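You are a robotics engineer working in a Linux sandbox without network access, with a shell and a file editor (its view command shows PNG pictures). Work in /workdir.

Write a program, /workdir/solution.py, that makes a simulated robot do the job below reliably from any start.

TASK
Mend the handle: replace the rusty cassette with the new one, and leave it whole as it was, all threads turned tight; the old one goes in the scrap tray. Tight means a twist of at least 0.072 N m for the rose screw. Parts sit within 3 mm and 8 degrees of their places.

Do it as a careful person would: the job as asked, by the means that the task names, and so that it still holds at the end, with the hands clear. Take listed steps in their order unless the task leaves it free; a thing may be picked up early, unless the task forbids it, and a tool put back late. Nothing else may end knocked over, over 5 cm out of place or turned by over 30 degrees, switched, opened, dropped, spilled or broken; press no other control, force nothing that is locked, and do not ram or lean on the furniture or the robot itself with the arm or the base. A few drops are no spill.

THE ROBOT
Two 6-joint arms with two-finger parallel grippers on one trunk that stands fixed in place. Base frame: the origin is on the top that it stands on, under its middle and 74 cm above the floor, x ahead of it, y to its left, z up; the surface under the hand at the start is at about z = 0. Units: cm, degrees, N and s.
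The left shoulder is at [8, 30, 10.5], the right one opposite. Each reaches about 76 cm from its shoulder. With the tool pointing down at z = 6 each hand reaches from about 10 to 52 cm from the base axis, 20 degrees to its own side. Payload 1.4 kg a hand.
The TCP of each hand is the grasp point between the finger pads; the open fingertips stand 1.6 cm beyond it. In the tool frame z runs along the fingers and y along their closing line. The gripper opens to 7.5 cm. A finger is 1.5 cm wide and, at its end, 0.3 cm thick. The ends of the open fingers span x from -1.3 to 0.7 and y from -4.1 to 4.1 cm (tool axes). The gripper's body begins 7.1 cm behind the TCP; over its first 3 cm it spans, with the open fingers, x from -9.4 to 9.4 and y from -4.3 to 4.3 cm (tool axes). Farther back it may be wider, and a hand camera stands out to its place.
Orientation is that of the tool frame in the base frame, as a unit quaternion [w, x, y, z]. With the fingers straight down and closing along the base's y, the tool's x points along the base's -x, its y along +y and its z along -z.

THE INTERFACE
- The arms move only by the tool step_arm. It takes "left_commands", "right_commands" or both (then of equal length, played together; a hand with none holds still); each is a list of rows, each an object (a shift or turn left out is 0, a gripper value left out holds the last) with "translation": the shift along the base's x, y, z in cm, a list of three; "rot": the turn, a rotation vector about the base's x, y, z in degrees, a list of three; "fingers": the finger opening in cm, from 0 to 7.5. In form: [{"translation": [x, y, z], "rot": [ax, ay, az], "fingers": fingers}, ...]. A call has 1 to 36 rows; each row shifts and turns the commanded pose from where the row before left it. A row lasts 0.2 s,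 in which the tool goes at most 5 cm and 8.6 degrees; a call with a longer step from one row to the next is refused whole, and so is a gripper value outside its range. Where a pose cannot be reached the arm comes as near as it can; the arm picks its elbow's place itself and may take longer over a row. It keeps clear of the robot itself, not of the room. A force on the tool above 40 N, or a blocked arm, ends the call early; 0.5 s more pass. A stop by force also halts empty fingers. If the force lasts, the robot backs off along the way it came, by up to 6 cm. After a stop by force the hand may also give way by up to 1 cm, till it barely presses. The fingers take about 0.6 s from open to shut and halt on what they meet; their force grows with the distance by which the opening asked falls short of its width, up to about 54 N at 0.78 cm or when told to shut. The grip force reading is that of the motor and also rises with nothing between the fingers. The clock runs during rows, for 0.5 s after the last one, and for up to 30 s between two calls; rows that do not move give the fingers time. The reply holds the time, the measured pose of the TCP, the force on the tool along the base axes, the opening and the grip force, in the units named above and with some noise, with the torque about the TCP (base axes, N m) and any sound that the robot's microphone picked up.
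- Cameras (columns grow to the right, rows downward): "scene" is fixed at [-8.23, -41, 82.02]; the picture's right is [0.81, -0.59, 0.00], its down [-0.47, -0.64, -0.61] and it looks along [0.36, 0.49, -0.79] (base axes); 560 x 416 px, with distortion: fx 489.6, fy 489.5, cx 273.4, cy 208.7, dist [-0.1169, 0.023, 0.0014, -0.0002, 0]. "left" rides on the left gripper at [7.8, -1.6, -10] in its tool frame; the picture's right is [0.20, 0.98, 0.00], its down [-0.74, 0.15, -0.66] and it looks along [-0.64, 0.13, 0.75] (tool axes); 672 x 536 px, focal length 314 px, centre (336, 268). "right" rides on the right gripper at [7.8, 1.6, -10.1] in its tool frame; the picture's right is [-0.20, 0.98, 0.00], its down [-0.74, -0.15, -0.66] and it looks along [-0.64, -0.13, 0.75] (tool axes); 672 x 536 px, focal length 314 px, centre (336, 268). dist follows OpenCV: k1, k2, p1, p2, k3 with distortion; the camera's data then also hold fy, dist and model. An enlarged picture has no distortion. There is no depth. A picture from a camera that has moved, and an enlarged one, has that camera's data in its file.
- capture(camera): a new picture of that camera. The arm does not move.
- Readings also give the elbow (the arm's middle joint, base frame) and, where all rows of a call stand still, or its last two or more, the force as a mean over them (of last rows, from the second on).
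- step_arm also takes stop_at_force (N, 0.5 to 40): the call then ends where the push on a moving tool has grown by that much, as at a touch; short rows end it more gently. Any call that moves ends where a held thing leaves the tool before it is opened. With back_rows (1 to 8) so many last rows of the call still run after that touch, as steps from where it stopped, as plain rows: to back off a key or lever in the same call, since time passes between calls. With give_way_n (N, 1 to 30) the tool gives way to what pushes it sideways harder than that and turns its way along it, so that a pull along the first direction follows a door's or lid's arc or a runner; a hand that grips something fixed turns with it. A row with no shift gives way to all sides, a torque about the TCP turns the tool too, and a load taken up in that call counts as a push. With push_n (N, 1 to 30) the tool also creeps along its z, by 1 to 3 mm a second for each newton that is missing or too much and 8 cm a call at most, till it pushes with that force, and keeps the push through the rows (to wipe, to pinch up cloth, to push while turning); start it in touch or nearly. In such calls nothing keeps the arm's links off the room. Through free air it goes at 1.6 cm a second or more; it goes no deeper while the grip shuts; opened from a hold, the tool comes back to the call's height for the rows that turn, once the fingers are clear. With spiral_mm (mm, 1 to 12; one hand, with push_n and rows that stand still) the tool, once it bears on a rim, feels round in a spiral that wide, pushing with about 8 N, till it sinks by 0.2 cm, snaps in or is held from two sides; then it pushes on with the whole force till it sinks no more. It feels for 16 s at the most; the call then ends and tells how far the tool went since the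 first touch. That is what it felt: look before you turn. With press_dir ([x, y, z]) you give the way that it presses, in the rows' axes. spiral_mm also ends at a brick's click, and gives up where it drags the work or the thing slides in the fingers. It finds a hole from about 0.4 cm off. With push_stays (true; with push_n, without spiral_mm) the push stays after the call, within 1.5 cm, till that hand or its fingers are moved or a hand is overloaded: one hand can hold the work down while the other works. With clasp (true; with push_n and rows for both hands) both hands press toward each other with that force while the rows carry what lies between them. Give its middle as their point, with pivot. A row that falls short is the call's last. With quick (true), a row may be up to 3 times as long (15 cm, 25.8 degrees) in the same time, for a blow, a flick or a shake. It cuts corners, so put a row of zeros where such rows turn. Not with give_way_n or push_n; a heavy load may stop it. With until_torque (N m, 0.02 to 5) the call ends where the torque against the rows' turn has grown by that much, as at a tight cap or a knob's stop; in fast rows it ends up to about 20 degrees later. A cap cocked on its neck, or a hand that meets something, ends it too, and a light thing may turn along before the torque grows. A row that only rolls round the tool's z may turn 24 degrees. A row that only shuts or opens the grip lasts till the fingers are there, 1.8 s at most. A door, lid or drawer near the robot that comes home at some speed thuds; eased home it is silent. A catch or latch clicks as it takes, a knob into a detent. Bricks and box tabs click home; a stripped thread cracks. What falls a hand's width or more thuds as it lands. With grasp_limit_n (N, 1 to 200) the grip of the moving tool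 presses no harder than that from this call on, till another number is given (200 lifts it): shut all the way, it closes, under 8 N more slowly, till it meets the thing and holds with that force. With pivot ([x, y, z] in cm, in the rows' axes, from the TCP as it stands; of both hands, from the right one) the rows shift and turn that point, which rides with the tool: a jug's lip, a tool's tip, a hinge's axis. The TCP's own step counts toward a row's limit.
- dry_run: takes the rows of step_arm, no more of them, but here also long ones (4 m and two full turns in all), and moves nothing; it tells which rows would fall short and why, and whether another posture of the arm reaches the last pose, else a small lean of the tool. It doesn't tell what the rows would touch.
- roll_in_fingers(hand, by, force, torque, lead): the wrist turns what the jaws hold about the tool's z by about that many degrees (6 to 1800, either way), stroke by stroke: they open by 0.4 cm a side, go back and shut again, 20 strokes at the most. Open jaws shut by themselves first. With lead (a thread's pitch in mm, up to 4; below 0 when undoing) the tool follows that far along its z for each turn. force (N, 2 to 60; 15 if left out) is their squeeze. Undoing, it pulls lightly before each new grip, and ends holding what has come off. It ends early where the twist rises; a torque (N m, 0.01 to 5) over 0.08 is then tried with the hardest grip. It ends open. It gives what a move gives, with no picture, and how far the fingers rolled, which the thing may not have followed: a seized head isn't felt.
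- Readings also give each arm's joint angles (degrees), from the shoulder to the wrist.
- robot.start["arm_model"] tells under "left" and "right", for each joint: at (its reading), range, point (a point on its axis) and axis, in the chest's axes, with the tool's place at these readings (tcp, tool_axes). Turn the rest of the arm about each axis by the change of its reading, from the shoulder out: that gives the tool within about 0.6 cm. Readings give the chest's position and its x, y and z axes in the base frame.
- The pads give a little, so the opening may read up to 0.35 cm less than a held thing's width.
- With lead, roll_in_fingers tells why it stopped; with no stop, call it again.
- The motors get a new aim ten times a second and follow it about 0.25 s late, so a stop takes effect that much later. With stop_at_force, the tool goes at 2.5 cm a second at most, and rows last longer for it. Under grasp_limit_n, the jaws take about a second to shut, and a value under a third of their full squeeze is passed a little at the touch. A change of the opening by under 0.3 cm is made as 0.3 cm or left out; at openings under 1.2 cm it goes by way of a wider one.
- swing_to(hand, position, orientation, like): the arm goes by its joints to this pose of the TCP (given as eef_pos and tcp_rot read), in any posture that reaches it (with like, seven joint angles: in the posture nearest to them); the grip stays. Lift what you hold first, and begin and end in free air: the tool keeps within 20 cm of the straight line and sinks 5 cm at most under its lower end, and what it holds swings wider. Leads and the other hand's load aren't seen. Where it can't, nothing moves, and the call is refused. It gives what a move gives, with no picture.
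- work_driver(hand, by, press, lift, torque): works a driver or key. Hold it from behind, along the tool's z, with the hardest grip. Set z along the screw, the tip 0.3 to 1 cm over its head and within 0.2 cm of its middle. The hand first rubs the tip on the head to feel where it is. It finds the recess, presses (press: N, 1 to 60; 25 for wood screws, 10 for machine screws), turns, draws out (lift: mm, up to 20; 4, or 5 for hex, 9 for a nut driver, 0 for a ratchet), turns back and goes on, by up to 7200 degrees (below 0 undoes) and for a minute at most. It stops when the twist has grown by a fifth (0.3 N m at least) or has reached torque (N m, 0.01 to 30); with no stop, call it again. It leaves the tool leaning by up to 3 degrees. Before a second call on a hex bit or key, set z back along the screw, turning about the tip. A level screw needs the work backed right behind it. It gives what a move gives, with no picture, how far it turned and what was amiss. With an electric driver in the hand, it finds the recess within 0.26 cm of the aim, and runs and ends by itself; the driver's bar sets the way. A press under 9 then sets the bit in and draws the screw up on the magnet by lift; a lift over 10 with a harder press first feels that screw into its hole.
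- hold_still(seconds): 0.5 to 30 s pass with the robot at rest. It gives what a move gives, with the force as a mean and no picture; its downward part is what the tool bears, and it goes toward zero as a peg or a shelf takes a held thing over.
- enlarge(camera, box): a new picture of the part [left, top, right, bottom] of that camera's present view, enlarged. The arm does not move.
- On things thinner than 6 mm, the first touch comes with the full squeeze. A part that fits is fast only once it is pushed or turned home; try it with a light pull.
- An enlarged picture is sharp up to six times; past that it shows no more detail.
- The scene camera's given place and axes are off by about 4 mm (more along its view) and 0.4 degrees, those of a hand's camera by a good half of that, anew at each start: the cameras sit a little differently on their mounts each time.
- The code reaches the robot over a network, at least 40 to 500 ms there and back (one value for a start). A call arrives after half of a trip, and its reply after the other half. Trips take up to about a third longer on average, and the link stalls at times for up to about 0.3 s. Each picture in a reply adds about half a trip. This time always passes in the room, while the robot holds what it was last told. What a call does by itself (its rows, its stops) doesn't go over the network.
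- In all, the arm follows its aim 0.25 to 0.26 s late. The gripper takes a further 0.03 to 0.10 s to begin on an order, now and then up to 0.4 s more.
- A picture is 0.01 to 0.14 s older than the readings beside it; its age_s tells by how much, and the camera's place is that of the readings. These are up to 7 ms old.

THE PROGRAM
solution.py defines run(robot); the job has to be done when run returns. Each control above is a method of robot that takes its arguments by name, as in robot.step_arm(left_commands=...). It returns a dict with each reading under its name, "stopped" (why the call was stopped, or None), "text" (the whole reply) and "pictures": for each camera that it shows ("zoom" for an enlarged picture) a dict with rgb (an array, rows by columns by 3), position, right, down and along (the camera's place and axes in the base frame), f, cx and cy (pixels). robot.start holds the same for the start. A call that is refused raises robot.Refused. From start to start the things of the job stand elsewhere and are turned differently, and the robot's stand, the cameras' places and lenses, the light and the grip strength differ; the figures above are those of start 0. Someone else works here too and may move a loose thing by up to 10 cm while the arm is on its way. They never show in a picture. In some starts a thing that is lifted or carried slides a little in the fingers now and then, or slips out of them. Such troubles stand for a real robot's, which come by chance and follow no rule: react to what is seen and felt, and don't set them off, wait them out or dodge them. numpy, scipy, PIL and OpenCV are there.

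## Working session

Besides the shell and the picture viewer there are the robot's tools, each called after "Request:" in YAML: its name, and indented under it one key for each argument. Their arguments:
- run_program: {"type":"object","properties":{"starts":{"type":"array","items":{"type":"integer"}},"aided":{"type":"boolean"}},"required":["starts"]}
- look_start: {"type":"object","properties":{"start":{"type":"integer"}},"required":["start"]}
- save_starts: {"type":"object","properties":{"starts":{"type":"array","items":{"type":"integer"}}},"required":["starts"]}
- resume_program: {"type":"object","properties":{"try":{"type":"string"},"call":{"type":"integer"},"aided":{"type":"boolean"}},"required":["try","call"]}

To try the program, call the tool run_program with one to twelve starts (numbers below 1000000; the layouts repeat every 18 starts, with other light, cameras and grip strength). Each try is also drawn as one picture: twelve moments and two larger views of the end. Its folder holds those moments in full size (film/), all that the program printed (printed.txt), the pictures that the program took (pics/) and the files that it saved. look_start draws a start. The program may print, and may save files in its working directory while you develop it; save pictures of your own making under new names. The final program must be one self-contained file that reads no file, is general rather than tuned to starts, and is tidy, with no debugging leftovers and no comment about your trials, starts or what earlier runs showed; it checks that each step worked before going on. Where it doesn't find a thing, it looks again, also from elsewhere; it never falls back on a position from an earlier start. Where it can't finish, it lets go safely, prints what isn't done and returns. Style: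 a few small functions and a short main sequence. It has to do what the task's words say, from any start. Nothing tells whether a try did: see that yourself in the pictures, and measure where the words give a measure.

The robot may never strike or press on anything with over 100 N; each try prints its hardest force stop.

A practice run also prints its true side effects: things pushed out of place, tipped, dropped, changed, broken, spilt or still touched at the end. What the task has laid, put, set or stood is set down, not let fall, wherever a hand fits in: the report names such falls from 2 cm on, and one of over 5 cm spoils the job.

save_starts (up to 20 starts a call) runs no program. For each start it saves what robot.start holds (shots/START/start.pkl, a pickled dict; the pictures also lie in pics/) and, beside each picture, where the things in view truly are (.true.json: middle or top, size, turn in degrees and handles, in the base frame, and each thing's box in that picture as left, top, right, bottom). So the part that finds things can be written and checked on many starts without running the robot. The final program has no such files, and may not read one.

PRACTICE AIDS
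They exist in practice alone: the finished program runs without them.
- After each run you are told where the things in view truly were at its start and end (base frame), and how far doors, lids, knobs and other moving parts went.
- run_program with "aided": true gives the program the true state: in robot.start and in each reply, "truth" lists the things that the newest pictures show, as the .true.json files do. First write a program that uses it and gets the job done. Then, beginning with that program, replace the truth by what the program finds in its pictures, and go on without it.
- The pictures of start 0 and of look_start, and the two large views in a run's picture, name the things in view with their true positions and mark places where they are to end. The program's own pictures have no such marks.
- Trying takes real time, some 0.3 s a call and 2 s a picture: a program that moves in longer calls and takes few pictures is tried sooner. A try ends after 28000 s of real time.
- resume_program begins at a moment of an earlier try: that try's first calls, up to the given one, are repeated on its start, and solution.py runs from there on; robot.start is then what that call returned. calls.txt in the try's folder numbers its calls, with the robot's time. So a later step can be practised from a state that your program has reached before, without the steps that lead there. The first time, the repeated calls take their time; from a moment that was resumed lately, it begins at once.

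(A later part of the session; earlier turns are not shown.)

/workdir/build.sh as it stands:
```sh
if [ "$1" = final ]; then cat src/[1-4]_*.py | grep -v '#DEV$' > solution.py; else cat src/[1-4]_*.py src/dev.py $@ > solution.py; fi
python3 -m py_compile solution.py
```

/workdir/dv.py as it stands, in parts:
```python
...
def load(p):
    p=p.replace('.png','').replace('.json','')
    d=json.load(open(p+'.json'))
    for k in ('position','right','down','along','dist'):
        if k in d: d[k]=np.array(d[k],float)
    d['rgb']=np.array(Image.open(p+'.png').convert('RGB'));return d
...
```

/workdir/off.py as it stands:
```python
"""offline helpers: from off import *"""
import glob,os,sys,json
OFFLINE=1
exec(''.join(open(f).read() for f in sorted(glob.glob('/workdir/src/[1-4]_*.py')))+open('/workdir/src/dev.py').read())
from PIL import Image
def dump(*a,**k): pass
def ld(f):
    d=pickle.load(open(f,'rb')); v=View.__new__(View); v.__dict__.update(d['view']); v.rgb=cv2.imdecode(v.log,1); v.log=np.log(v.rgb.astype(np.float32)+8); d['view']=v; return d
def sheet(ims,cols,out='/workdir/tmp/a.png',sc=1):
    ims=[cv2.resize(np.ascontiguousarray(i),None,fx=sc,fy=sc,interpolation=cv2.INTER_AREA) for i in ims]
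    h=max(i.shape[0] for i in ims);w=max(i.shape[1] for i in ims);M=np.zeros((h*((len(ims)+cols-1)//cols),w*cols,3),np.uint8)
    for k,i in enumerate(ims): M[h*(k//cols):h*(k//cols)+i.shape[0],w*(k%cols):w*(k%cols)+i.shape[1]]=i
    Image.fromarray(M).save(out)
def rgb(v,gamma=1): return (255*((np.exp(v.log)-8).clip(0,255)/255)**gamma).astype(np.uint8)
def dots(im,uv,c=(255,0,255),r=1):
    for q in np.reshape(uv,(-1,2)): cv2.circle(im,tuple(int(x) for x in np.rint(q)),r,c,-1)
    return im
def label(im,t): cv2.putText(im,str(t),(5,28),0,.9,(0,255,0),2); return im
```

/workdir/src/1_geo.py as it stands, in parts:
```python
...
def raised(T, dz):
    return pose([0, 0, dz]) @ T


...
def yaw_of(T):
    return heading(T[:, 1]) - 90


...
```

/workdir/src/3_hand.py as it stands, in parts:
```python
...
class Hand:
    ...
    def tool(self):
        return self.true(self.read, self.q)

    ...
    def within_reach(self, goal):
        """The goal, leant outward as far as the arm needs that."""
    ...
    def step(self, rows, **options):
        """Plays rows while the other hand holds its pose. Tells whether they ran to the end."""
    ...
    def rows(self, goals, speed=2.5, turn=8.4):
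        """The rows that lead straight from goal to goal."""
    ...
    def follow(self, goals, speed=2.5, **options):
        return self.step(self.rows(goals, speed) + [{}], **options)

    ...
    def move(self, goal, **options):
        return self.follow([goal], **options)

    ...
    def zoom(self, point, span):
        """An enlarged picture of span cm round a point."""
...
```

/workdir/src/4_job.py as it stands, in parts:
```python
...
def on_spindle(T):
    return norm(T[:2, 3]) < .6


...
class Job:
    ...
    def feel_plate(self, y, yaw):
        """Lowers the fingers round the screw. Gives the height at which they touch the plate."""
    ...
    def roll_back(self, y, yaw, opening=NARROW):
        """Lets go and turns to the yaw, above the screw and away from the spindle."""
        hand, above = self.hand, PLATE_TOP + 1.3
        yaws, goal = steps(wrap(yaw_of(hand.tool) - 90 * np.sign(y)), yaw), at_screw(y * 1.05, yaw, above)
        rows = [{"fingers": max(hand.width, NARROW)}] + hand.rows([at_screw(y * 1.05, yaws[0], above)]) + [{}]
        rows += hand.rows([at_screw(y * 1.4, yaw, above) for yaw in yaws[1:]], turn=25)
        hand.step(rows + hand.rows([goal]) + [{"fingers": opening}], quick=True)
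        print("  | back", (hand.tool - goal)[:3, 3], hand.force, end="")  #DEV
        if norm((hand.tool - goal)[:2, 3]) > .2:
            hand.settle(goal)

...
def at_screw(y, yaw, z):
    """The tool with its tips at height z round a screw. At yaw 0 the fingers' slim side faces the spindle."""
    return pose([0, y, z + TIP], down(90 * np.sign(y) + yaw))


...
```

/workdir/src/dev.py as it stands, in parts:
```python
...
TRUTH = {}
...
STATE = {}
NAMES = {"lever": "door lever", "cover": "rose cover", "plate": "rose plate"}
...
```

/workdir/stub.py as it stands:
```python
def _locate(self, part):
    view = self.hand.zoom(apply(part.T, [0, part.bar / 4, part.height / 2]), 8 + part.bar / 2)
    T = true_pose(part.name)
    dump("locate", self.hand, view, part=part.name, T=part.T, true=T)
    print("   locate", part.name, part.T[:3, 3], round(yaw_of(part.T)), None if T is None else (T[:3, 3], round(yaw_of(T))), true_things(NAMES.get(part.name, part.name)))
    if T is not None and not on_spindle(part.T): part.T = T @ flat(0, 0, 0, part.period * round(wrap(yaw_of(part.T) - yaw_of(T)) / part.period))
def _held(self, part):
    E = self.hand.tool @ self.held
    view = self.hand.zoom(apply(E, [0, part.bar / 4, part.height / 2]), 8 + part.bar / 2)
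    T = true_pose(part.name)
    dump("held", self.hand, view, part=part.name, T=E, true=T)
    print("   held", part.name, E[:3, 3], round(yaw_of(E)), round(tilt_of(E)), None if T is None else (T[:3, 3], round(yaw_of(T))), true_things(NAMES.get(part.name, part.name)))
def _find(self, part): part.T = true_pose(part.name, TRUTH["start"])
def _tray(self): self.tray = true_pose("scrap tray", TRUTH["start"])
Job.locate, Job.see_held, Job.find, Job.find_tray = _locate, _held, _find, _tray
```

```bash
cd /workdir && cut -c1-200 runs/024_start5/printed.txt | head -90; ls runs/024_start5/film; tail -3 runs/024_start5/calls.txt
```

```text
=== STEP 10 turn_screw after call 275 t 534.5
SCREW 1.8 right 72.0 -88.0 49.14285714285714 534.5 call 275
   door right 4 of 4 1.6 [ 0.02 -0.03 -0.05] [-0.2  -0.04 -0.13]
before         [([0.0, 0.0, 4.0], 0, 3.5, -89.0), ([0.0, 0.0, 4.9], 0, 4.5, -90.0), ([-0.2, 1.7, 4.9], 13, 3.3), ([-0.2, -1.7, 4.9], 14, 3.4)] [-0.3 -1.8 -0.6]
   stop: stopped in row 8 (right hand): the force on the tool changed by as much as was asked; the commanded pose now l [-0.08  1.86  7.01]
   touch [-0.2 -0.3  0.7] [-0.08  1.86  7.01]
  | back [ 0.08 -0.03 -0.06] [0.6 1.6 0.2]     [ 0.09  0.05 -0.06] 5.71 [1.69 1.01 1.72] -0.01 0.77 553.0
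stood          [([0.0, 0.0, 4.0], 0, 3.5, -90.0), ([0.0, 0.0, 4.9], 0, 4.5, -90.0), ([0.1, 1.7, 4.9], 4, 3.5), ([-0.2, -1.7, 4.9], 14, 3.4)] [1.69 1.01 1.72]
  | back [ 0.01 -0.06 -0.05] [ 0.4 -0.5 -0.7]     [ 0.01  0.05 -0.09] 5.71 [ 1.13  0.43 -0.2 ] 0.0 0.77 558.9
stood          [([0.0, 0.0, 4.0], 0, 3.5, -84.0), ([0.0, 0.0, 4.9], 0, 4.5, -85.0), ([-0.3, 1.8, 5.8], 6, 4.3), ([0.0, -1.8, 4.7], 0, 3.3)] [ 1.13  0.43 -0.2 ]
  | back [-0.02 -0.02 -0.05] [ 0.9  0.7 -0.2]     [ 0.   -0.08 -0.06] 5.71 [-0.11  0.01  0.12] 0.03 0.77 564.8
stood          [([0.0, 0.0, 4.0], 0, 3.5, -86.0), ([0.0, 0.0, 4.9], 0, 4.5, -87.0), ([0.0, 1.7, 5.1], 4, 3.6), ([0.0, -1.8, 4.7], 0, 3.3)] [-0.11  0.01  0.12]
  | back [ 0.    0.01 -0.09] [0.7 1.6 0.1]     [-0.02  0.01 -0.01] 5.71 [1.3  1.12 1.18] 0.0 0.77 571.4
  | back [-0.03 -0.03 -0.07] [0.1 0.2 0. ]     [ 0.01  0.02 -0.05] 5.71 [1.15 1.73 0.97] 0.01 0.77 578.1
  | back [-0.03  0.05 -0.05] [ 1.5  0.2 -0.3]     [ 0.05  0.01 -0.02] 5.71 [-0.32 -0.3   0.41] 0.03 0.77 584.8
  | back [ 0.    0.03 -0.02] [0.4 0.2 0.5]     [ 0.    0.02 -0.02] 5.71 [0.88 0.8  2.95] 0.02 0.74 591.5
  | back [ 0.06 -0.01 -0.06] [ 0.5  1.2 -0.4]     [ 0.01  0.03 -0.05] 5.71 [-0.13 -0.61  0.68] 0.03 0.77 598.2
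  | back [ 0.01  0.07 -0.08] [ 0.7  1.6 -0.2]     [-0.02  0.02 -0.02] 5.71 [0.56 0.12 0.34] 0.06 0.74 604.6
  | back [-0.02  0.   -0.06] [ 0.6 -0.4 -0.3]     [-0.03  0.07  0.01] 5.7 [0.72 0.69 0.7 ] -0.01 0.74 611.1
  | back [-0.02  0.08 -0.04] [-0.7  1.1  0.3]     [ 0.    0.05 -0.01] 5.66 [1.21 0.31 0.49] -0.01 0.74 617.8
  | back [-0.01  0.09  0.02] [-0.9 -0.7 -0.6]     [0.02 0.04 0.02] 5.63 [1.29 0.63 1.15] 0.01 0.74 624.4
  | back [ 0.01  0.04 -0.07] [ 1.3  0.7 -0.1]     [ 0.02  0.05 -0.  ] 5.59 [0.81 0.25 0.12] -0.02 0.74 630.9
  | back [ 0.01  0.12 -0.07] [ 0.6  0.6 -0.1]     [-0.05  0.07 -0.02] 5.55 [1.48 0.8  1.23] 0.02 0.74 637.8
  | back [-0.02  0.15 -0.06] [0.  0.7 0. ]     [ 0.03  0.07 -0.04] 5.52 [1.06 0.39 1.05] 0.06 0.74 644.5
  | back [-0.08  0.14 -0.04] [0.3 0.7 0.1]     [0.05 0.06 0.02] 5.48 [0.72 0.11 0.75] 0.02 0.74 651.1
  | back [ 0.07  0.05 -0.06] [-0.1  1.5 -0.1]     [-0.07 -0.    0.03] 5.45 [1.53 0.86 2.74] 0.1 0.77 657.8
  | back [-0.01  0.18 -0.01] [ 0.8  1.5 -0.2]     [-0.04  0.01  0.  ] 5.41 [1.41 0.43 2.51] 0.06 0.77 664.1
  | back [-0.04  0.09 -0.06] [ 0.6  0.4 -0.3]     [-0.16  0.01 -0.01] 5.41 [-0.17 -0.13  1.17] 0.07 0.77 670.4
  | back [ 0.09  0.13 -0.09] [-0.2  0.2 -1.1]     [-0.1   0.01  0.02] 5.41 [1.27 0.56 1.44] 0.09 0.77 676.7
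  | back [-0.05  0.13  0.02] [ 0.3  1.8 -0.7]     [-0.17  0.02  0.03] 5.41 [1.19 0.28 2.52] 0.03 0.74 682.7
  | back [-0.07  0.14 -0.05] [-0.2  1.2  0.7]     [ 0.05  0.08 -0.09] 5.41 [1.16 0.46 1.45] 0.16 0.77 689.0
  | back [-0.02  0.12 -0.07] [-1.5 -0.6  0.5]     [-0.09  0.01  0.04] 5.41 [0.84 0.3  1.16] 0.07 0.74 695.3
  | back [-0.04  0.24 -0.11] [ 0.1  1.4 -0.9]     [-0.09 -0.02  0.07] 5.41 [-0.63  0.03  0.13] 0.11 0.74 702.4
  | back [ 0.04 -0.06  0.07] [0.2 1.2 1.1]     [-0.06 -0.    0.04] 5.41 [0.67 0.76 0.92] 0.08 0.74 708.5
  | back [ 0.03 -0.07  0.01] [-0.3  0.7  0.5]     [-0.02 -0.    0.07] 5.41 [-0.07  0.33  0.14] 0.11 0.74 714.5
  | back [-0.01  0.04  0.04] [-0.2  0.9  1. ]after 9.7      [([0.0, 0.0, 4.0], 0, 3.5, -86.0), ([0.0, 0.0, 4.9], 0, 4.5, -87.0), ([0.0, 1.8, 4.2], 0, 2.8, -10.0), ([0.0, -1.8, 4.7], 0, 3.3, -97.0)] [-
=== STEP 11 turn_screw after call 345 t 719.5
SCREW -1.8 right 88.0 8.0 48.0 719.5 call 345
   door right 3 of 3 0.4 [0.01 0.   0.05] [0.03 0.02 0.06]
before         [([0.0, 0.0, 4.0], 0, 3.5, -86.0), ([0.0, 0.0, 4.9], 0, 4.5, -87.0), ([0.0, 1.8, 4.2], 0, 2.8), ([0.0, -1.8, 4.7], 0, 3.3)] [-0.3 -0.4 -0.4]
   stop: stopped in row 9 (right hand): the force on the tool changed by as much as was asked; the commanded pose now l [-0.06 -1.79  6.89]
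   touch [-0.7 -0.4 -0.2] [-0.06 -1.79  6.89]
  | back [ 0.09 -0.04 -0.08] [-0.4 -0.7 -0.8]     [ 0.13  0.1  -0.01] 5.59 [-1.47 -0.22 -0.24] -0.03 0.77 740.6
stood          [([0.0, 0.0, 4.0], 0, 3.5, -86.0), ([0.0, 0.0, 4.9], 0, 4.5, -87.0), ([0.0, 1.8, 4.2], 0, 2.8), ([0.0, -1.8, 4.7], 0, 3.3)] [-1.47 -0.22 -0.24]
  | back [-0.03 -0.08 -0.03] [-1.1  0.2  0.3]     [0.14 0.1  0.04] 5.59 [0.1  0.04 0.55] -0.05 0.77 746.9
stood          [([0.0, 0.0, 4.0], 0, 3.5, -86.0), ([0.0, 0.0, 4.9], 0, 4.5, -87.0), ([0.0, 1.8, 4.2], 0, 2.8), ([0.0, -1.8, 4.7], 0, 3.3)] [0.1  0.04 0.55]
  | back [ 0.13 -0.14 -0.08] [-1.  -0.5  0.5]     [0.16 0.12 0.03] 5.59 [-0.03 -0.2   2.26] -0.02 0.77 752.7
stood          [([0.0, 0.0, 4.0], 0, 3.5, -86.0), ([0.0, 0.0, 4.9], 0, 4.5, -87.0), ([0.0, 1.8, 4.2], 0, 2.8), ([0.0, -1.8, 4.7], 0, 3.3)] [-0.03 -0.2   2.26]
  | back [ 0.15 -0.09 -0.01] [-0.7 -1.  -0.4]     [-0.01 -0.1   0.03] 5.59 [-0.07 -0.29  2.77] 0.01 0.77 757.8
  | back [0.09 0.01 0.02] [-0.4 -1.  -1.6]     [-0.05 -0.02  0.02] 5.59 [-0.67 -0.43  2.2 ] 0.0 0.77 763.3
  | back [ 0.14 -0.04 -0.06] [ 0.4 -0.3  0.7]     [-0.   -0.07 -0.03] 5.59 [0.2  0.   0.79] 0.0 0.77 768.7
  | back [ 0.1  -0.01 -0.01] [-2.2 -0.5 -0.4]     [-0.09 -0.01 -0.02] 5.59 [ 0.48 -0.6   3.57] -0.02 0.77 774.2
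  | back [0.07 0.02 0.01] [-1.  -0.8  0.8]     [-0.06 -0.04  0.  ] 5.59 [-0.06 -0.31  2.45] 0.02 0.77 779.7
  | back [ 0.07 -0.09 -0.06] [-0.1 -1.2 -0.6]     [-0.06 -0.03 -0.01] 5.59 [-0.75 -0.53  1.98] 0.03 0.77 785.1
  | back [ 0.05 -0.   -0.04] [-1.  -1.1 -0.4]     [-0.07 -0.   -0.02] 5.59 [-0.43 -0.65  3.18] -0.01 0.77 790.6
  | back [ 0.08  0.03 -0.09] [-1.   0.4 -0.2]     [-0.04 -0.04 -0.05] 5.59 [-0.06 -0.21  3.78] 0.01 0.77 795.8
  | back [ 0.01 -0.08 -0.05] [-1.   0.2  0.3]     [-0.04 -0.03 -0.05] 5.59 [0.47 0.17 2.89] -0.04 0.77 801.1
  | back [ 0.05  0.01 -0.1 ] [-0.9  0.2  0. ]     [-0.09  0.06 -0.12] 5.59 [ 0.4  -0.23  3.03] 0.02 0.77 806.6
  | back [ 0.02 -0.03 -0.12] [-0.4 -0.5  0.4]     [-0.07 -0.01 -0.1 ] 5.59 [0.43 0.49 2.63] 0.01 0.77 812.1
  | back [-0.   -0.03 -0.14] [-1.5 -0.8 -0.3]     [-0.06  0.04 -0.12] 5.59 [0.17 0.09 2.46] 0.02 0.77 817.8
  | back [-0.01 -0.02 -0.15] [-0.9 -0.4 -0.1]     [-0.05  0.05 -0.14] 5.58 [0.51 0.3  2.66] -0.01 0.77 823.2
  | back [ 0.01 -0.01 -0.18] [1.2 0.1 0.7]     [-0.09  0.09 -0.12] 5.57 [ 0.59 -0.16  2.68] -0.01 0.77 828.7
  | back [-0.01  0.01 -0.16] [-0.4 -1.9  0.4]     [-0.05  0.05 -0.17] 5.55 [0.88 0.97 1.39] 0.02 0.77 834.0
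  | back [-0.16 -0.06 -0.27] [ 0.6 -0.6 -0.5]     [-0.1   0.11 -0.16] 5.53 [ 0.85 -0.1   2.72] 0.04 0.77 839.4
  | back [-0.06 -0.06 -0.2 ] [-0.7 -0.5 -0.1]     [-0.08  0.06 -0.13] 5.51 [0.75 0.78 2.5 ] -0.01 0.77 844.7
  | back [-0.07 -0.01 -0.24] [-0.8 -0.2 -0.7]     [-0.08  0.11 -0.2 ] 5.49 [-0.08  0.28  0.9 ] -0.05 0.77 850.4
  | back [-0.11 -0.   -0.25] [-0.2  0.2  0.2]     [-0.06  0.13 -0.15] 5.48 [0.59 0.92 1.85] -0.06 0.77 855.8
  | back [-0.11 -0.05 -0.22] [-0.7 -0.1 -0.3]     [-0.07  0.13 -0.16] 5.46 [0.86 0.89 1.92] -0.01 0.77 861.3
  | back [-0.07  0.03 -0.24] [ 0.1  0.  -0.7]     [-0.07  0.1  -0.14] 5.44 [0.37 0.02 2.12] 0.03 0.77 866.8
  | back [-0.11 -0.02 -0.21] [ 0.  -0.4  0.2]     [-0.11  0.13 -0.13] 5.42 [0.89 0.84 2.62] -0.02 0.77 872.0
  | back [-0.13  0.02 -0.26] [-0.5  0.8  0. ]     [-0.09  0.15 -0.16] 5.41 [ 0.35 -0.29  4.38] 0.07 0.77 877.5
  | back [-0.06 -0.04 -0.25] [-0.8 -1.2 -1.5]     [-0.11  0.14 -0.14] 5.39 [-0.25  0.01  3.12] 0.0 0.77 883.4
  | back [-0.12 -0.06 -0.3 ] [-0.5 -0.4 -0.4]     [-0.09  0.17 -0.08] 5.37 [0.81 0.55 4.43] -0.02 0.77 888.9
  | back [-0.1  -0.07 -0.3 ] [ 0.2 -0.6 -0.7]     [-0.11  0.13 -0.08] 5.35 [-0.24 -0.7   5.41] -0.01 0.77 894.8
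  | back [-0.17  0.03 -0.33] [-0.7  0.2  0.9]     [-0.15  0.23 -0.08] 5.33 [ 0.9  -0.16  6.29] -0.03 0.77 900.3
  | back [-0.17 -0.01 -0.33] [-0.7 -0.5 -1.1]     [-0.12  0.09 -0.1 ] 5.32 [ 0.57 -1.79  7.88] 0.01 0.77 905.8
  | back [-0.2  -0.11 -0.32] [ 0.4 -0.1 -0.1]     [-0.06 -0.02  0.09] 5.31 [0.82 0.06 3.15] 0.05 0.74 914.0
  | back [-0.09 -0.01  0.04] [-0.6  0.7  0.2]     [-0.06 -0.02  0.09] 5.3 [ 0.62 -0.19  2.95] 0.05 0.74 918.4
  | back [-0.09 -0.01 -0.02] [-0.3  0.  -0.2]     [-0.08 -0.01  0.08] 5.29 [ 0.42 -0.38  3.54] 0.06 0.74 923.1
  | back [-0.04 -0.07  0.02] [-0.1  0.5  0.2]     [-0.11  0.03  0.07] 5.29 [-0.03  0.3   3.29] 0.16 0.74 927.7
  | back [-0.04  0.09  0.07] [-1.  -1.  -0.4]     [-0.06 -0.05  0.08] 5.29 [ 0.66 -0.18  2.97] 0.05 0.74 932.2
  | back [-0.09  0.02 -0.05] [ 0.7  0.8 -0.2]     [-0.11  0.04  0.09] 5.29 [ 1.32 -0.22  3.08] 0.04 0.74 937.3
  | back [-0.05 -0.03 -0.02] [ 0.3 -0.5  0.2]     [-0.09  0.08 -0.02] 5.29 [ 0.57 -0.16  2.27] 0.05 0.77 941.9
  | back [-0.06 -0.05 -0.03] [-1.9 -1.   0.2]     [-0.09 -0.01  0.08] 5.29 [ 0.52 -0.56  2.65] 0.04 0.7 946.6
  | back [-0.06 -0.08 -0.02] [-0.2 -0.4  0.5]     [-0.09 -0.05  0.1 ] 5.29 [ 1.09 -0.21  3.15] 0.13 0.7 951.3
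  | back [-0.07  0.07 -0.11] [-1.1 -0.4 -0.7]     [-0.09 -0.01  0.06] 5.29 [ 0.67 -1.1   5.36] 0.03 0.7 955.8
  | back [-0.15 -0.04 -0.03] [-0.1  0.4 -1. ]     [-0.09 -0.    0.06] 5.29 [ 0.89 -0.84  4.93] 0.01 0.74 960.9
  | back [-0.14  0.05 -0.01] [-1.  -0.5 -0.6]     [-0.09  0.08  0.01] 5.29 [0.93 0.27 1.88] 0.09 0.74 966.0
  | back [-0.08  0.04 -0.02] [-1.5 -0.3 -0.1]     [-0.07  0.05 -0.03] 5.29 [0.15 0.08 2.73] 0.05 0.77 970.7
  | back [-0.13 -0.01 -0.09] [ 0.8 -0.4 -0.7]     [-0.11  0.07 -0.01] 5.29 [ 0.58 -0.42  2.89] 0.08 0.77 975.3
00_509s.png
01_538s.png
02_598s.png
03_631s.png
04_664s.png
05_699s.png
06_777s.png
07_818s.png
08_861s.png
09_908s.png
10_1010s.png
11_1057s.png
507 1053.1 s step_arm
508 1053.2 s enlarge
509 1056.9 s step_arm
```

View /workdir/runs/024_start5/film.png

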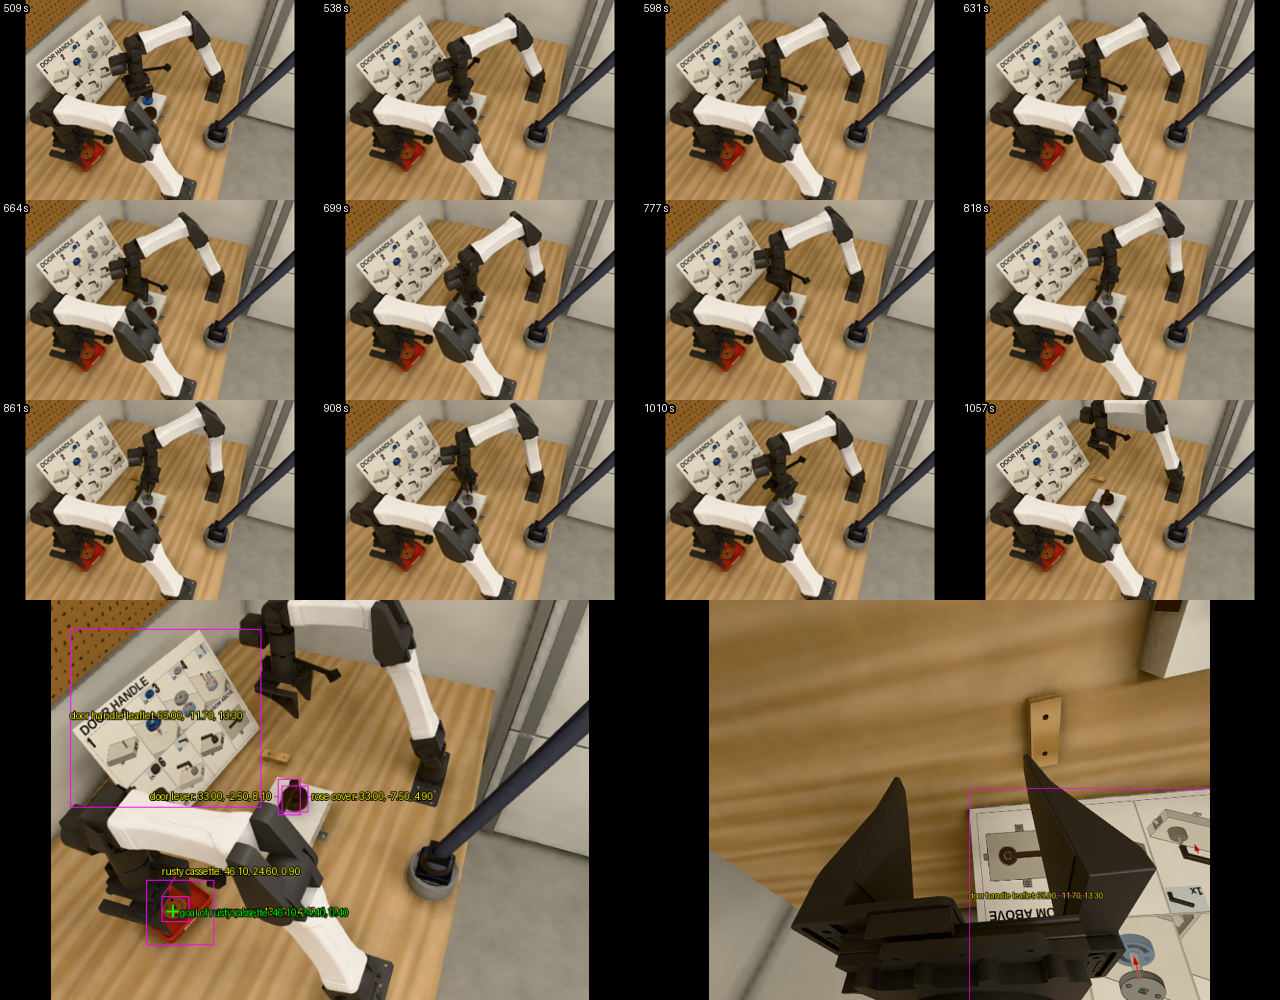

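```bash
cd /workdir; OMP_NUM_THREADS=1 python3 - <<'E'
from off import *
for f in sorted(glob.glob('runs/02[24]_start5/d*screw*.pkl'))+sorted(glob.glob('runs/01[4-9]_start*/d*screw*.pkl')):
    d=pickle.load(open(f,'rb'))
    print(f,[(t['centre'],t['yaw'],t['foot_top_z']) for t in d['truth'] if t['name']=='rose screw'])
d=pickle.load(open('runs/024_start5/d002_screwed.pkl','rb'))
for t in d['truth']: print(t)
E
grep -h HEARD runs/*/printed.txt | sort | uniq -c | head -20; grep -n "   \[" runs/022_start5/printed.txt | head -8 | cut -c1-150; grep -h "| back" runs/022_start5/printed.txt | head -5
```

```text
runs/022_start5/d001_screw.pkl [([33.0, -5.7, 4.2], -90.0, [2.8, 5.7]), ([33.0, -9.3, 4.2], -90.0, [2.8, 5.7])]
runs/022_start5/d002_screwed.pkl [([33.0, -5.7, 4.7], -133.0, [3.3, 6.2]), ([33.0, -9.3, 4.2], -90.0, [2.8, 5.7])]
runs/022_start5/d003_screw.pkl [([33.0, -5.7, 4.7], -133.0, [3.3, 6.2]), ([33.0, -9.3, 4.2], -90.0, [2.8, 5.7])]
runs/022_start5/d004_screwed.pkl [([33.0, -5.7, 4.7], -133.0, [3.3, 6.2]), ([33.0, -9.3, 4.7], -168.0, [3.3, 6.2])]
runs/022_start5/d019_screw.pkl [([32.8, -5.8, 4.9], -58.0, [3.3, 6.4]), ([32.8, -9.2, 4.9], -145.0, [3.4, 6.5])]
runs/024_start5/d001_screw.pkl [([32.8, -5.8, 4.9], -58.0, [3.3, 6.4]), ([32.8, -9.2, 4.9], -145.0, [3.4, 6.5])]
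runs/024_start5/d002_screwed.pkl [([33.0, -5.7, 4.2], -10.0, [2.8, 5.7]), ([33.0, -9.3, 4.7], -97.0, [3.3, 6.2])]
runs/024_start5/d003_screw.pkl [([33.0, -5.7, 4.2], -10.0, [2.8, 5.7]), ([33.0, -9.3, 4.7], -97.0, [3.3, 6.2])]
runs/024_start5/d004_screwed.pkl [([33.0, -5.7, 4.2], -8.0, [2.8, 5.7]), ([33.0, -9.3, 4.2], 173.0, [2.8, 5.7])]
runs/014_start1/d011_screw.pkl [([28.0, -0.7, 4.2], -90.0, [2.8, 5.7]), ([28.0, -4.3, 4.2], -90.0, [2.8, 5.7])]
runs/014_start5/d011_screw.pkl [([33.0, -5.7, 4.2], -90.0, [2.8, 5.7]), ([33.0, -9.3, 4.2], -90.0, [2.8, 5.7])]
runs/017_start5/d001_screw.pkl [([33.0, -5.7, 4.2], -90.0, [2.8, 5.7]), ([33.0, -9.3, 4.2], -90.0, [2.8, 5.7])]
runs/018_start5/d001_screw.pkl [([33.0, -5.7, 4.2], -90.0, [2.8, 5.7]), ([33.0, -9.3, 4.2], -90.0, [2.8, 5.7])]
runs/019_start5/d001_screw.pkl [([33.0, -5.7, 4.2], -90.0, [2.8, 5.7]), ([33.0, -9.3, 4.2], -90.0, [2.8, 5.7])]
{'name': 'new cassette', 'centre': [33.0, -7.5, 4.0], 'size': [4.8, 4.9, 1.0], 'yaw': -86.0, 'tilt': 0, 'foot_top_z': [3.5, 4.5]}
{'name': 'rose plate', 'centre': [33.0, -7.5, 4.9], 'size': [4.9, 5.0, 0.8], 'yaw': -87.0, 'tilt': 0, 'foot_top_z': [4.5, 5.3]}
{'name': 'rose screw', 'centre': [33.0, -5.7, 4.2], 'size': [0.9, 0.9, 2.9], 'yaw': -10.0, 'tilt': 0, 'foot_top_z': [2.8, 5.7]}
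{'name': 'rose screw', 'centre': [33.0, -9.3, 4.7], 'size': [0.9, 0.9, 2.9], 'yaw': -97.0, 'tilt': 0, 'foot_top_z': [3.3, 6.2]}
{'name': 'rose cover', 'centre': [29.1, -0.5, 4.8], 'size': [5.7, 5.4, 2.6], 'yaw': -90.0, 'tilt': 0, 'foot_top_z': [3.5, 6.1]}
{'name': 'door lever', 'centre': [38.4, -10.4, 2.8], 'size': [12.1, 2.2, 4.0], 'yaw': -90.0, 'tilt': 0, 'foot_top_z': [0.8, 4.8]}
{'name': 'rusty cassette', 'centre': [46.1, 24.6, 0.9], 'size': [4.8, 4.9, 1.0], 'yaw': -45.0, 'tilt': 0, 'foot_top_z': [0.4, 1.4]}
{'name': 'handle scrap', 'top': [46.1, 24.4, 0.4], 'size': [11.4, 9.4], 'yaw': -105.0}
{'name': 'scrap tray', 'centre': [46.1, 24.4, 1.1], 'size': [12.0, 10.0, 2.2], 'yaw': -105.0, 'tilt': 0, 'foot_top_z': [0.0, 2.2]}
{'name': 'cross screwdriver', 'centre': [20.1, 12.4, 1.5], 'size': [20.4, 3.4, 3.1], 'yaw': -58.0, 'tilt': 0, 'foot_top_z': [0.0, 3.1], 'handles': [[17.2, 17.2, 1.5]]}
{'name': 'door handle leaflet', 'centre': [65.0, -11.7, 13.3], 'size': [42.0, 19.3, 26.5], 'yaw': -97.0, 'tilt': 0, 'foot_top_z': [0.0, 26.5]}
      1    HEARD pop at 35.4
      1    HEARD pop at 36.9
      1    HEARD pop at 57.6
      1    HEARD pop at 61.1
7:     [-0.02 -0.    0.06] 5.3 [-0.17  0.63  3.19] 0.03 0.77 89.8  | back [-0.04  0.04 -0.13] [0.4 1.4 0.8]
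8:     [-0.14  0.02  0.17] 5.32 [-1.55 -0.38  4.46] -0.04 0.74 96.3  | back [-0.03 -0.04 -0.12] [0.6 0.6 0.1]
9:     [-0.1   0.01  0.19] 5.36 [-1.12  1.13  5.67] 0.0 0.74 102.8  | back [-0.02 -0.02 -0.14] [-0.2 -0.2  0.1]
10:     [-0.1   0.02  0.11] 5.4 [-0.49  0.8   5.75] -0.03 0.74 110.1  | back [-0.07  0.06 -0.14] [1.5 0.8 0.1]
11:     [-0.07  0.04  0.06] 5.43 [-0.47  0.18  2.42] -0.04 0.77 117.2  | back [-0.05 -0.02 -0.13] [2.2 0.9 1.2]
12:     [-0.12  0.02  0.11] 5.47 [-1.58  0.65  5.85] -0.05 0.7 123.6  | back [-0.05 -0.04 -0.09] [0.  0.2 0. ]
13:     [-0.08  0.03  0.05] 5.5 [-0.64  0.08  4.19] -0.03 0.77 130.5  | back [-0.09  0.02 -0.17] [ 0.5 -0.2 -0.5]
14:     [-0.04  0.01  0.06] 5.54 [-0.44  0.62  3.31] 0.0 0.77 137.4  | back [-0.02 -0.04 -0.18] [-0.2  1.3  0.2]
  | back [-0.02 -0.   -0.09] [ 1.  -0.5  0. ]
     [-0.02 -0.    0.06] 5.3 [-0.17  0.63  3.19] 0.03 0.77 89.8  | back [-0.04  0.04 -0.13] [0.4 1.4 0.8]
     [-0.14  0.02  0.17] 5.32 [-1.55 -0.38  4.46] -0.04 0.74 96.3  | back [-0.03 -0.04 -0.12] [0.6 0.6 0.1]
     [-0.1   0.01  0.19] 5.36 [-1.12  1.13  5.67] 0.0 0.74 102.8  | back [-0.02 -0.02 -0.14] [-0.2 -0.2  0.1]
     [-0.1   0.02  0.11] 5.4 [-0.49  0.8   5.75] -0.03 0.74 110.1  | back [-0.07  0.06 -0.14] [1.5 0.8 0.1]
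```

```bash
cd /workdir && cat > x1.py <<'E'
RESUME=("024_start5",12)
def _st(hand,note):
    hand.zoom([0,0,5.5],7)
    r=hand.reply; s=hand.side
    print(f"{note:12s} yaw {yaw_of(hand.tool):7.1f} M",r[s+'_moment'],'F',hand.force,'w',hand.width,r[s+'_finger_force'],'z',round(hand.tool[2,3],2),[t['yaw'] for t in TRUTH['now'] if t['name']=='rose screw'])
def torque_test(job):
    hand=job.hand; y=-1.8
    level=job.feel_plate(y,8)+.05
    def grip(yaw,**o):
        job.roll_back(y,yaw); print()
        hand.step(hand.rows([at_screw(y,yaw,level)],.8)+[{},{}]); _st(hand,'open')
        hand.step([{"fingers":0},{},{},{}],**o); _st(hand,'grip')
    def turn(a,b,n):
        for yaw in np.linspace(a,b,n+1)[1:]:
            hand.step(hand.rows([at_screw(y,yaw,level)])+[{}]); _st(hand,f'to {yaw:.0f}')
    grip(48); turn(48,8,8)
    for tq in (.07,.09,.11,.14):
        grip(48)
        hand.step(hand.rows([at_screw(y,yaw,level) for yaw in np.linspace(48,8,11)[1:]]),until_torque=tq); print(hand.reply['stopped']); _st(hand,f'until {tq}')
    grip(8); turn(8,48,10)
    grip(8); turn(8,48,4)
    grip(8); turn(8,48,2)
    for k in range(5):
        grip(48); turn(48,8,5)
    job.roll_back(y,8); hand.follow([hand.within_reach(at_screw(y * 1.4, 8, z)) for z in (7, 10)], stop_at_force=15)
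_bring=Job.bring
def bring(job,part,places):
    if part is job.cover and job.hand is not None and not on_spindle(part.T) and not STATE.get('tq'):
        STATE['tq']=1; torque_test(job)
    return _bring(job,part,places)
def _seat(self,part,goal):
    hand=self.hand
    def st(n):
        hand.zoom([0,0,6],7); print(f"   {n:8s}",hand.force,(hand.tool-goal)[:3,3],hand.width,[(t['centre'],t['tilt'],t['foot_top_z']) for t in TRUTH['now'] if t['name']==NAMES[part.name]])
    for d in np.arange(.4,2.5,.2):
        ok=hand.move(raised(goal,-d),speed=.2); st(f'{d:.1f}')
        if not ok or hand.force[2]>35: break
    for d in (0,.2,.4):
        hand.move(raised(goal,d),speed=.3); st(f'up {d}')
    hand.move(goal)
Job.seat=_seat
_pick=Job.plan
def plan(job,part,places):
    if not STATE.get('tq'):
        STATE['tq']=1; torque_test(job)
    return _pick(job,part,places)
Job.plan=plan
E
sed -i 's/if norm((hand.tool - goal)\[:2, 3\]) > .2:/if norm((hand.tool - goal)[:3, 3]) > .2:/' src/4_job.py; sh build.sh stub.py x1.py
```

```text
(no output)
```

Request:
resume_program:
  try: "024_start5"
  call: 461
  aided: true

```text
start 5: the program ran to its end; ended at 1246 s after 284 calls; force stops 0; side effects: none; picture: runs/025_start5/film.png
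truly, at the start (base frame, cm): new cassette middle [19.7, -23.1, 0.5], turned -162.0 degrees; rose cover middle [33.0, -7.5, 4.8], turned -90.0 degrees; door lever middle [33.0, -2.6, 8.1], turned -90.0 degrees; handle scrap top [46.1, 24.4, 0.4], turned -105.0 degrees; scrap tray middle [46.1, 24.4, 1.1], turned -105.0 degrees; door handle leaflet middle [65.0, -11.7, 13.3], turned -97.0 degrees
truly, at the end (base frame, cm): rose cover middle [33.0, -7.5, 4.8], turned -90.0 degrees; door lever middle [33.0, -2.6, 8.1], turned -90.0 degrees; rusty cassette middle [46.1, 24.6, 0.9], turned -45.0 degrees; handle scrap top [46.1, 24.4, 0.4], turned -105.0 degrees; scrap tray middle [46.1, 24.4, 1.1], turned -105.0 degrees; cross screwdriver middle [20.1, 12.4, 1.5], turned -58.0 degrees; door handle leaflet middle [65.0, -11.7, 13.3], turned -97.0 degrees
5, 6.1])]
   2.4      [ 1.7  4.2 32.7] [-0.24 -0.14 -0.93] 5.6 [([33.0, -7.5, 4.8], 0, [3.5, 6.1])]
   up 0     [-3.  -1.5 -4.8] [-0.01  0.05 -0.12] 5.57 [([33.0, -7.5, 4.8], 0, [3.5, 6.1])]
   up 0.2   [ -4.7  -2.5 -11.4] [-0.02  0.04 -0.07] 5.57 [([33.0, -7.5, 4.8], 0, [3.5, 6.1])]
   up 0.4   [ -4.4  -3.5 -13.6] [-0.03  0.03 -0.05] 5.57 [([33.0, -7.5, 4.8], 0, [3.5, 6.1])]
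   locate cover [0.  0.  3.5] 0 (array([0. , 0. , 3.5]), 0) [([33.0, -7.5, 4.8], -90.0, 0)]
=== STEP 13 bring after call 695 t 1197.2
PLAN lever right yaw 90 -> 90 lean 0 [0.  0.  6.1] 1197.2 call 695
   door right 3 of 3 2.1 [ 0.03 -0.06  0.02] [ 0.11  0.12 -0.1 ]
   locate lever [ 5.4  -7.83  0.8 ] 0 (array([ 5.4 , -7.83,  0.8 ]), 0) [([38.4, -10.4, 2.8], -90.0, 0)]
   gripped 2.02 [-0.46 -0.28 -0.2 ] [0.04 0.01 0.14]
   lifted 2.02 [ 0.1  0.8 -2.2] [-0.   -0.01  0.25]
   door right 3 of 3 1.8 [-0.06  0.05 -0.04] [0.07 0.15 0.09]
   held lever [-0.14  0.04  9.26] 0 0 (array([-0.1 ,  0.17,  9.4 ]), 0) [([32.9, -2.4, 11.4], -90.0, 0)]
   lowered [-0.9 -0.2  1.9] [-0.03 -0.07  0.01] [-0.13 -0.18 -0.01]
   0.4      [0.6 0.7 6.1] [-0.03 -0.12 -0.05] 2.02 [([33.0, -2.5, 8.2], 1, [6.2, 10.2])]
   0.6      [0.7 1.5 8.7] [-0.03 -0.13 -0.07] 2.02 [([33.0, -2.6, 8.2], 1, [6.2, 10.2])]
   0.8      [-1.7  0.4 12.1] [-0.04 -0.15 -0.12] 2.02 [([33.0, -2.6, 8.2], 1, [6.2, 10.2])]
   1.0      [-1.5  2.9 15.5] [-0.02 -0.2  -0.16] 2.02 [([33.0, -2.6, 8.2], 1, [6.2, 10.2])]
   1.2      [-1.   3.3 20.3] [-0.06 -0.2  -0.19] 2.02 [([33.0, -2.6, 8.2], 1, [6.2, 10.2])]
   HEARD snap at 1226.1
   1.4      [ 0.5  2.3 22.1] [-0.04 -0.17 -0.34] 2.02 [([33.0, -2.6, 8.1], 0, [6.1, 10.1])]
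   1.6      [-0.4  2.5 23.9] [-0.08 -0.23 -0.45] 2.02 [([33.0, -2.6, 8.1], 0, [6.1, 10.1])]
   1.8      [ 1.6  3.  26.8] [-0.15 -0.26 -0.53] 2.02 [([33.0, -2.6, 8.1], 0, [6.1, 10.1])]
   2.0      [ 1.7  3.7 27.3] [-0.16 -0.27 -0.61] 2.02 [([33.0, -2.6, 8.1], 0, [6.1, 10.1])]
   2.2      [ 1.4  4.4 29.7] [-0.16 -0.29 -0.78] 2.02 [([33.0, -2.6, 8.1], 0, [6.1, 10.1])]
   2.4      [ 1.3  4.3 31.4] [-0.19 -0.28 -0.92] 2.05 [([33.0, -2.6, 8.1], 0, [6.1, 10.1])]
   up 0     [-1.9 -1.9 -6.9] [-0.02 -0.15 -0.09] 2.02 [([33.0, -2.6, 8.1], 0, [6.1, 10.1])]
   up 0.2   [ -0.9  -0.6 -10.4] [-0.01 -0.14 -0.04] 2.02 [([33.0, -2.6, 8.1], 0, [6.1, 10.1])]
   up 0.4   [ -3.   -3.2 -15.2] [-0.05 -0.09 -0.01] 2.02 [([33.0, -2.6, 8.1], 0, [6.1, 10.1])]
   locate lever [0.  0.  6.1] 0 (array([ 0.  , -0.03,  6.1 ]), 0) [([33.0, -2.6, 8.1], -90.0, 0)]
```

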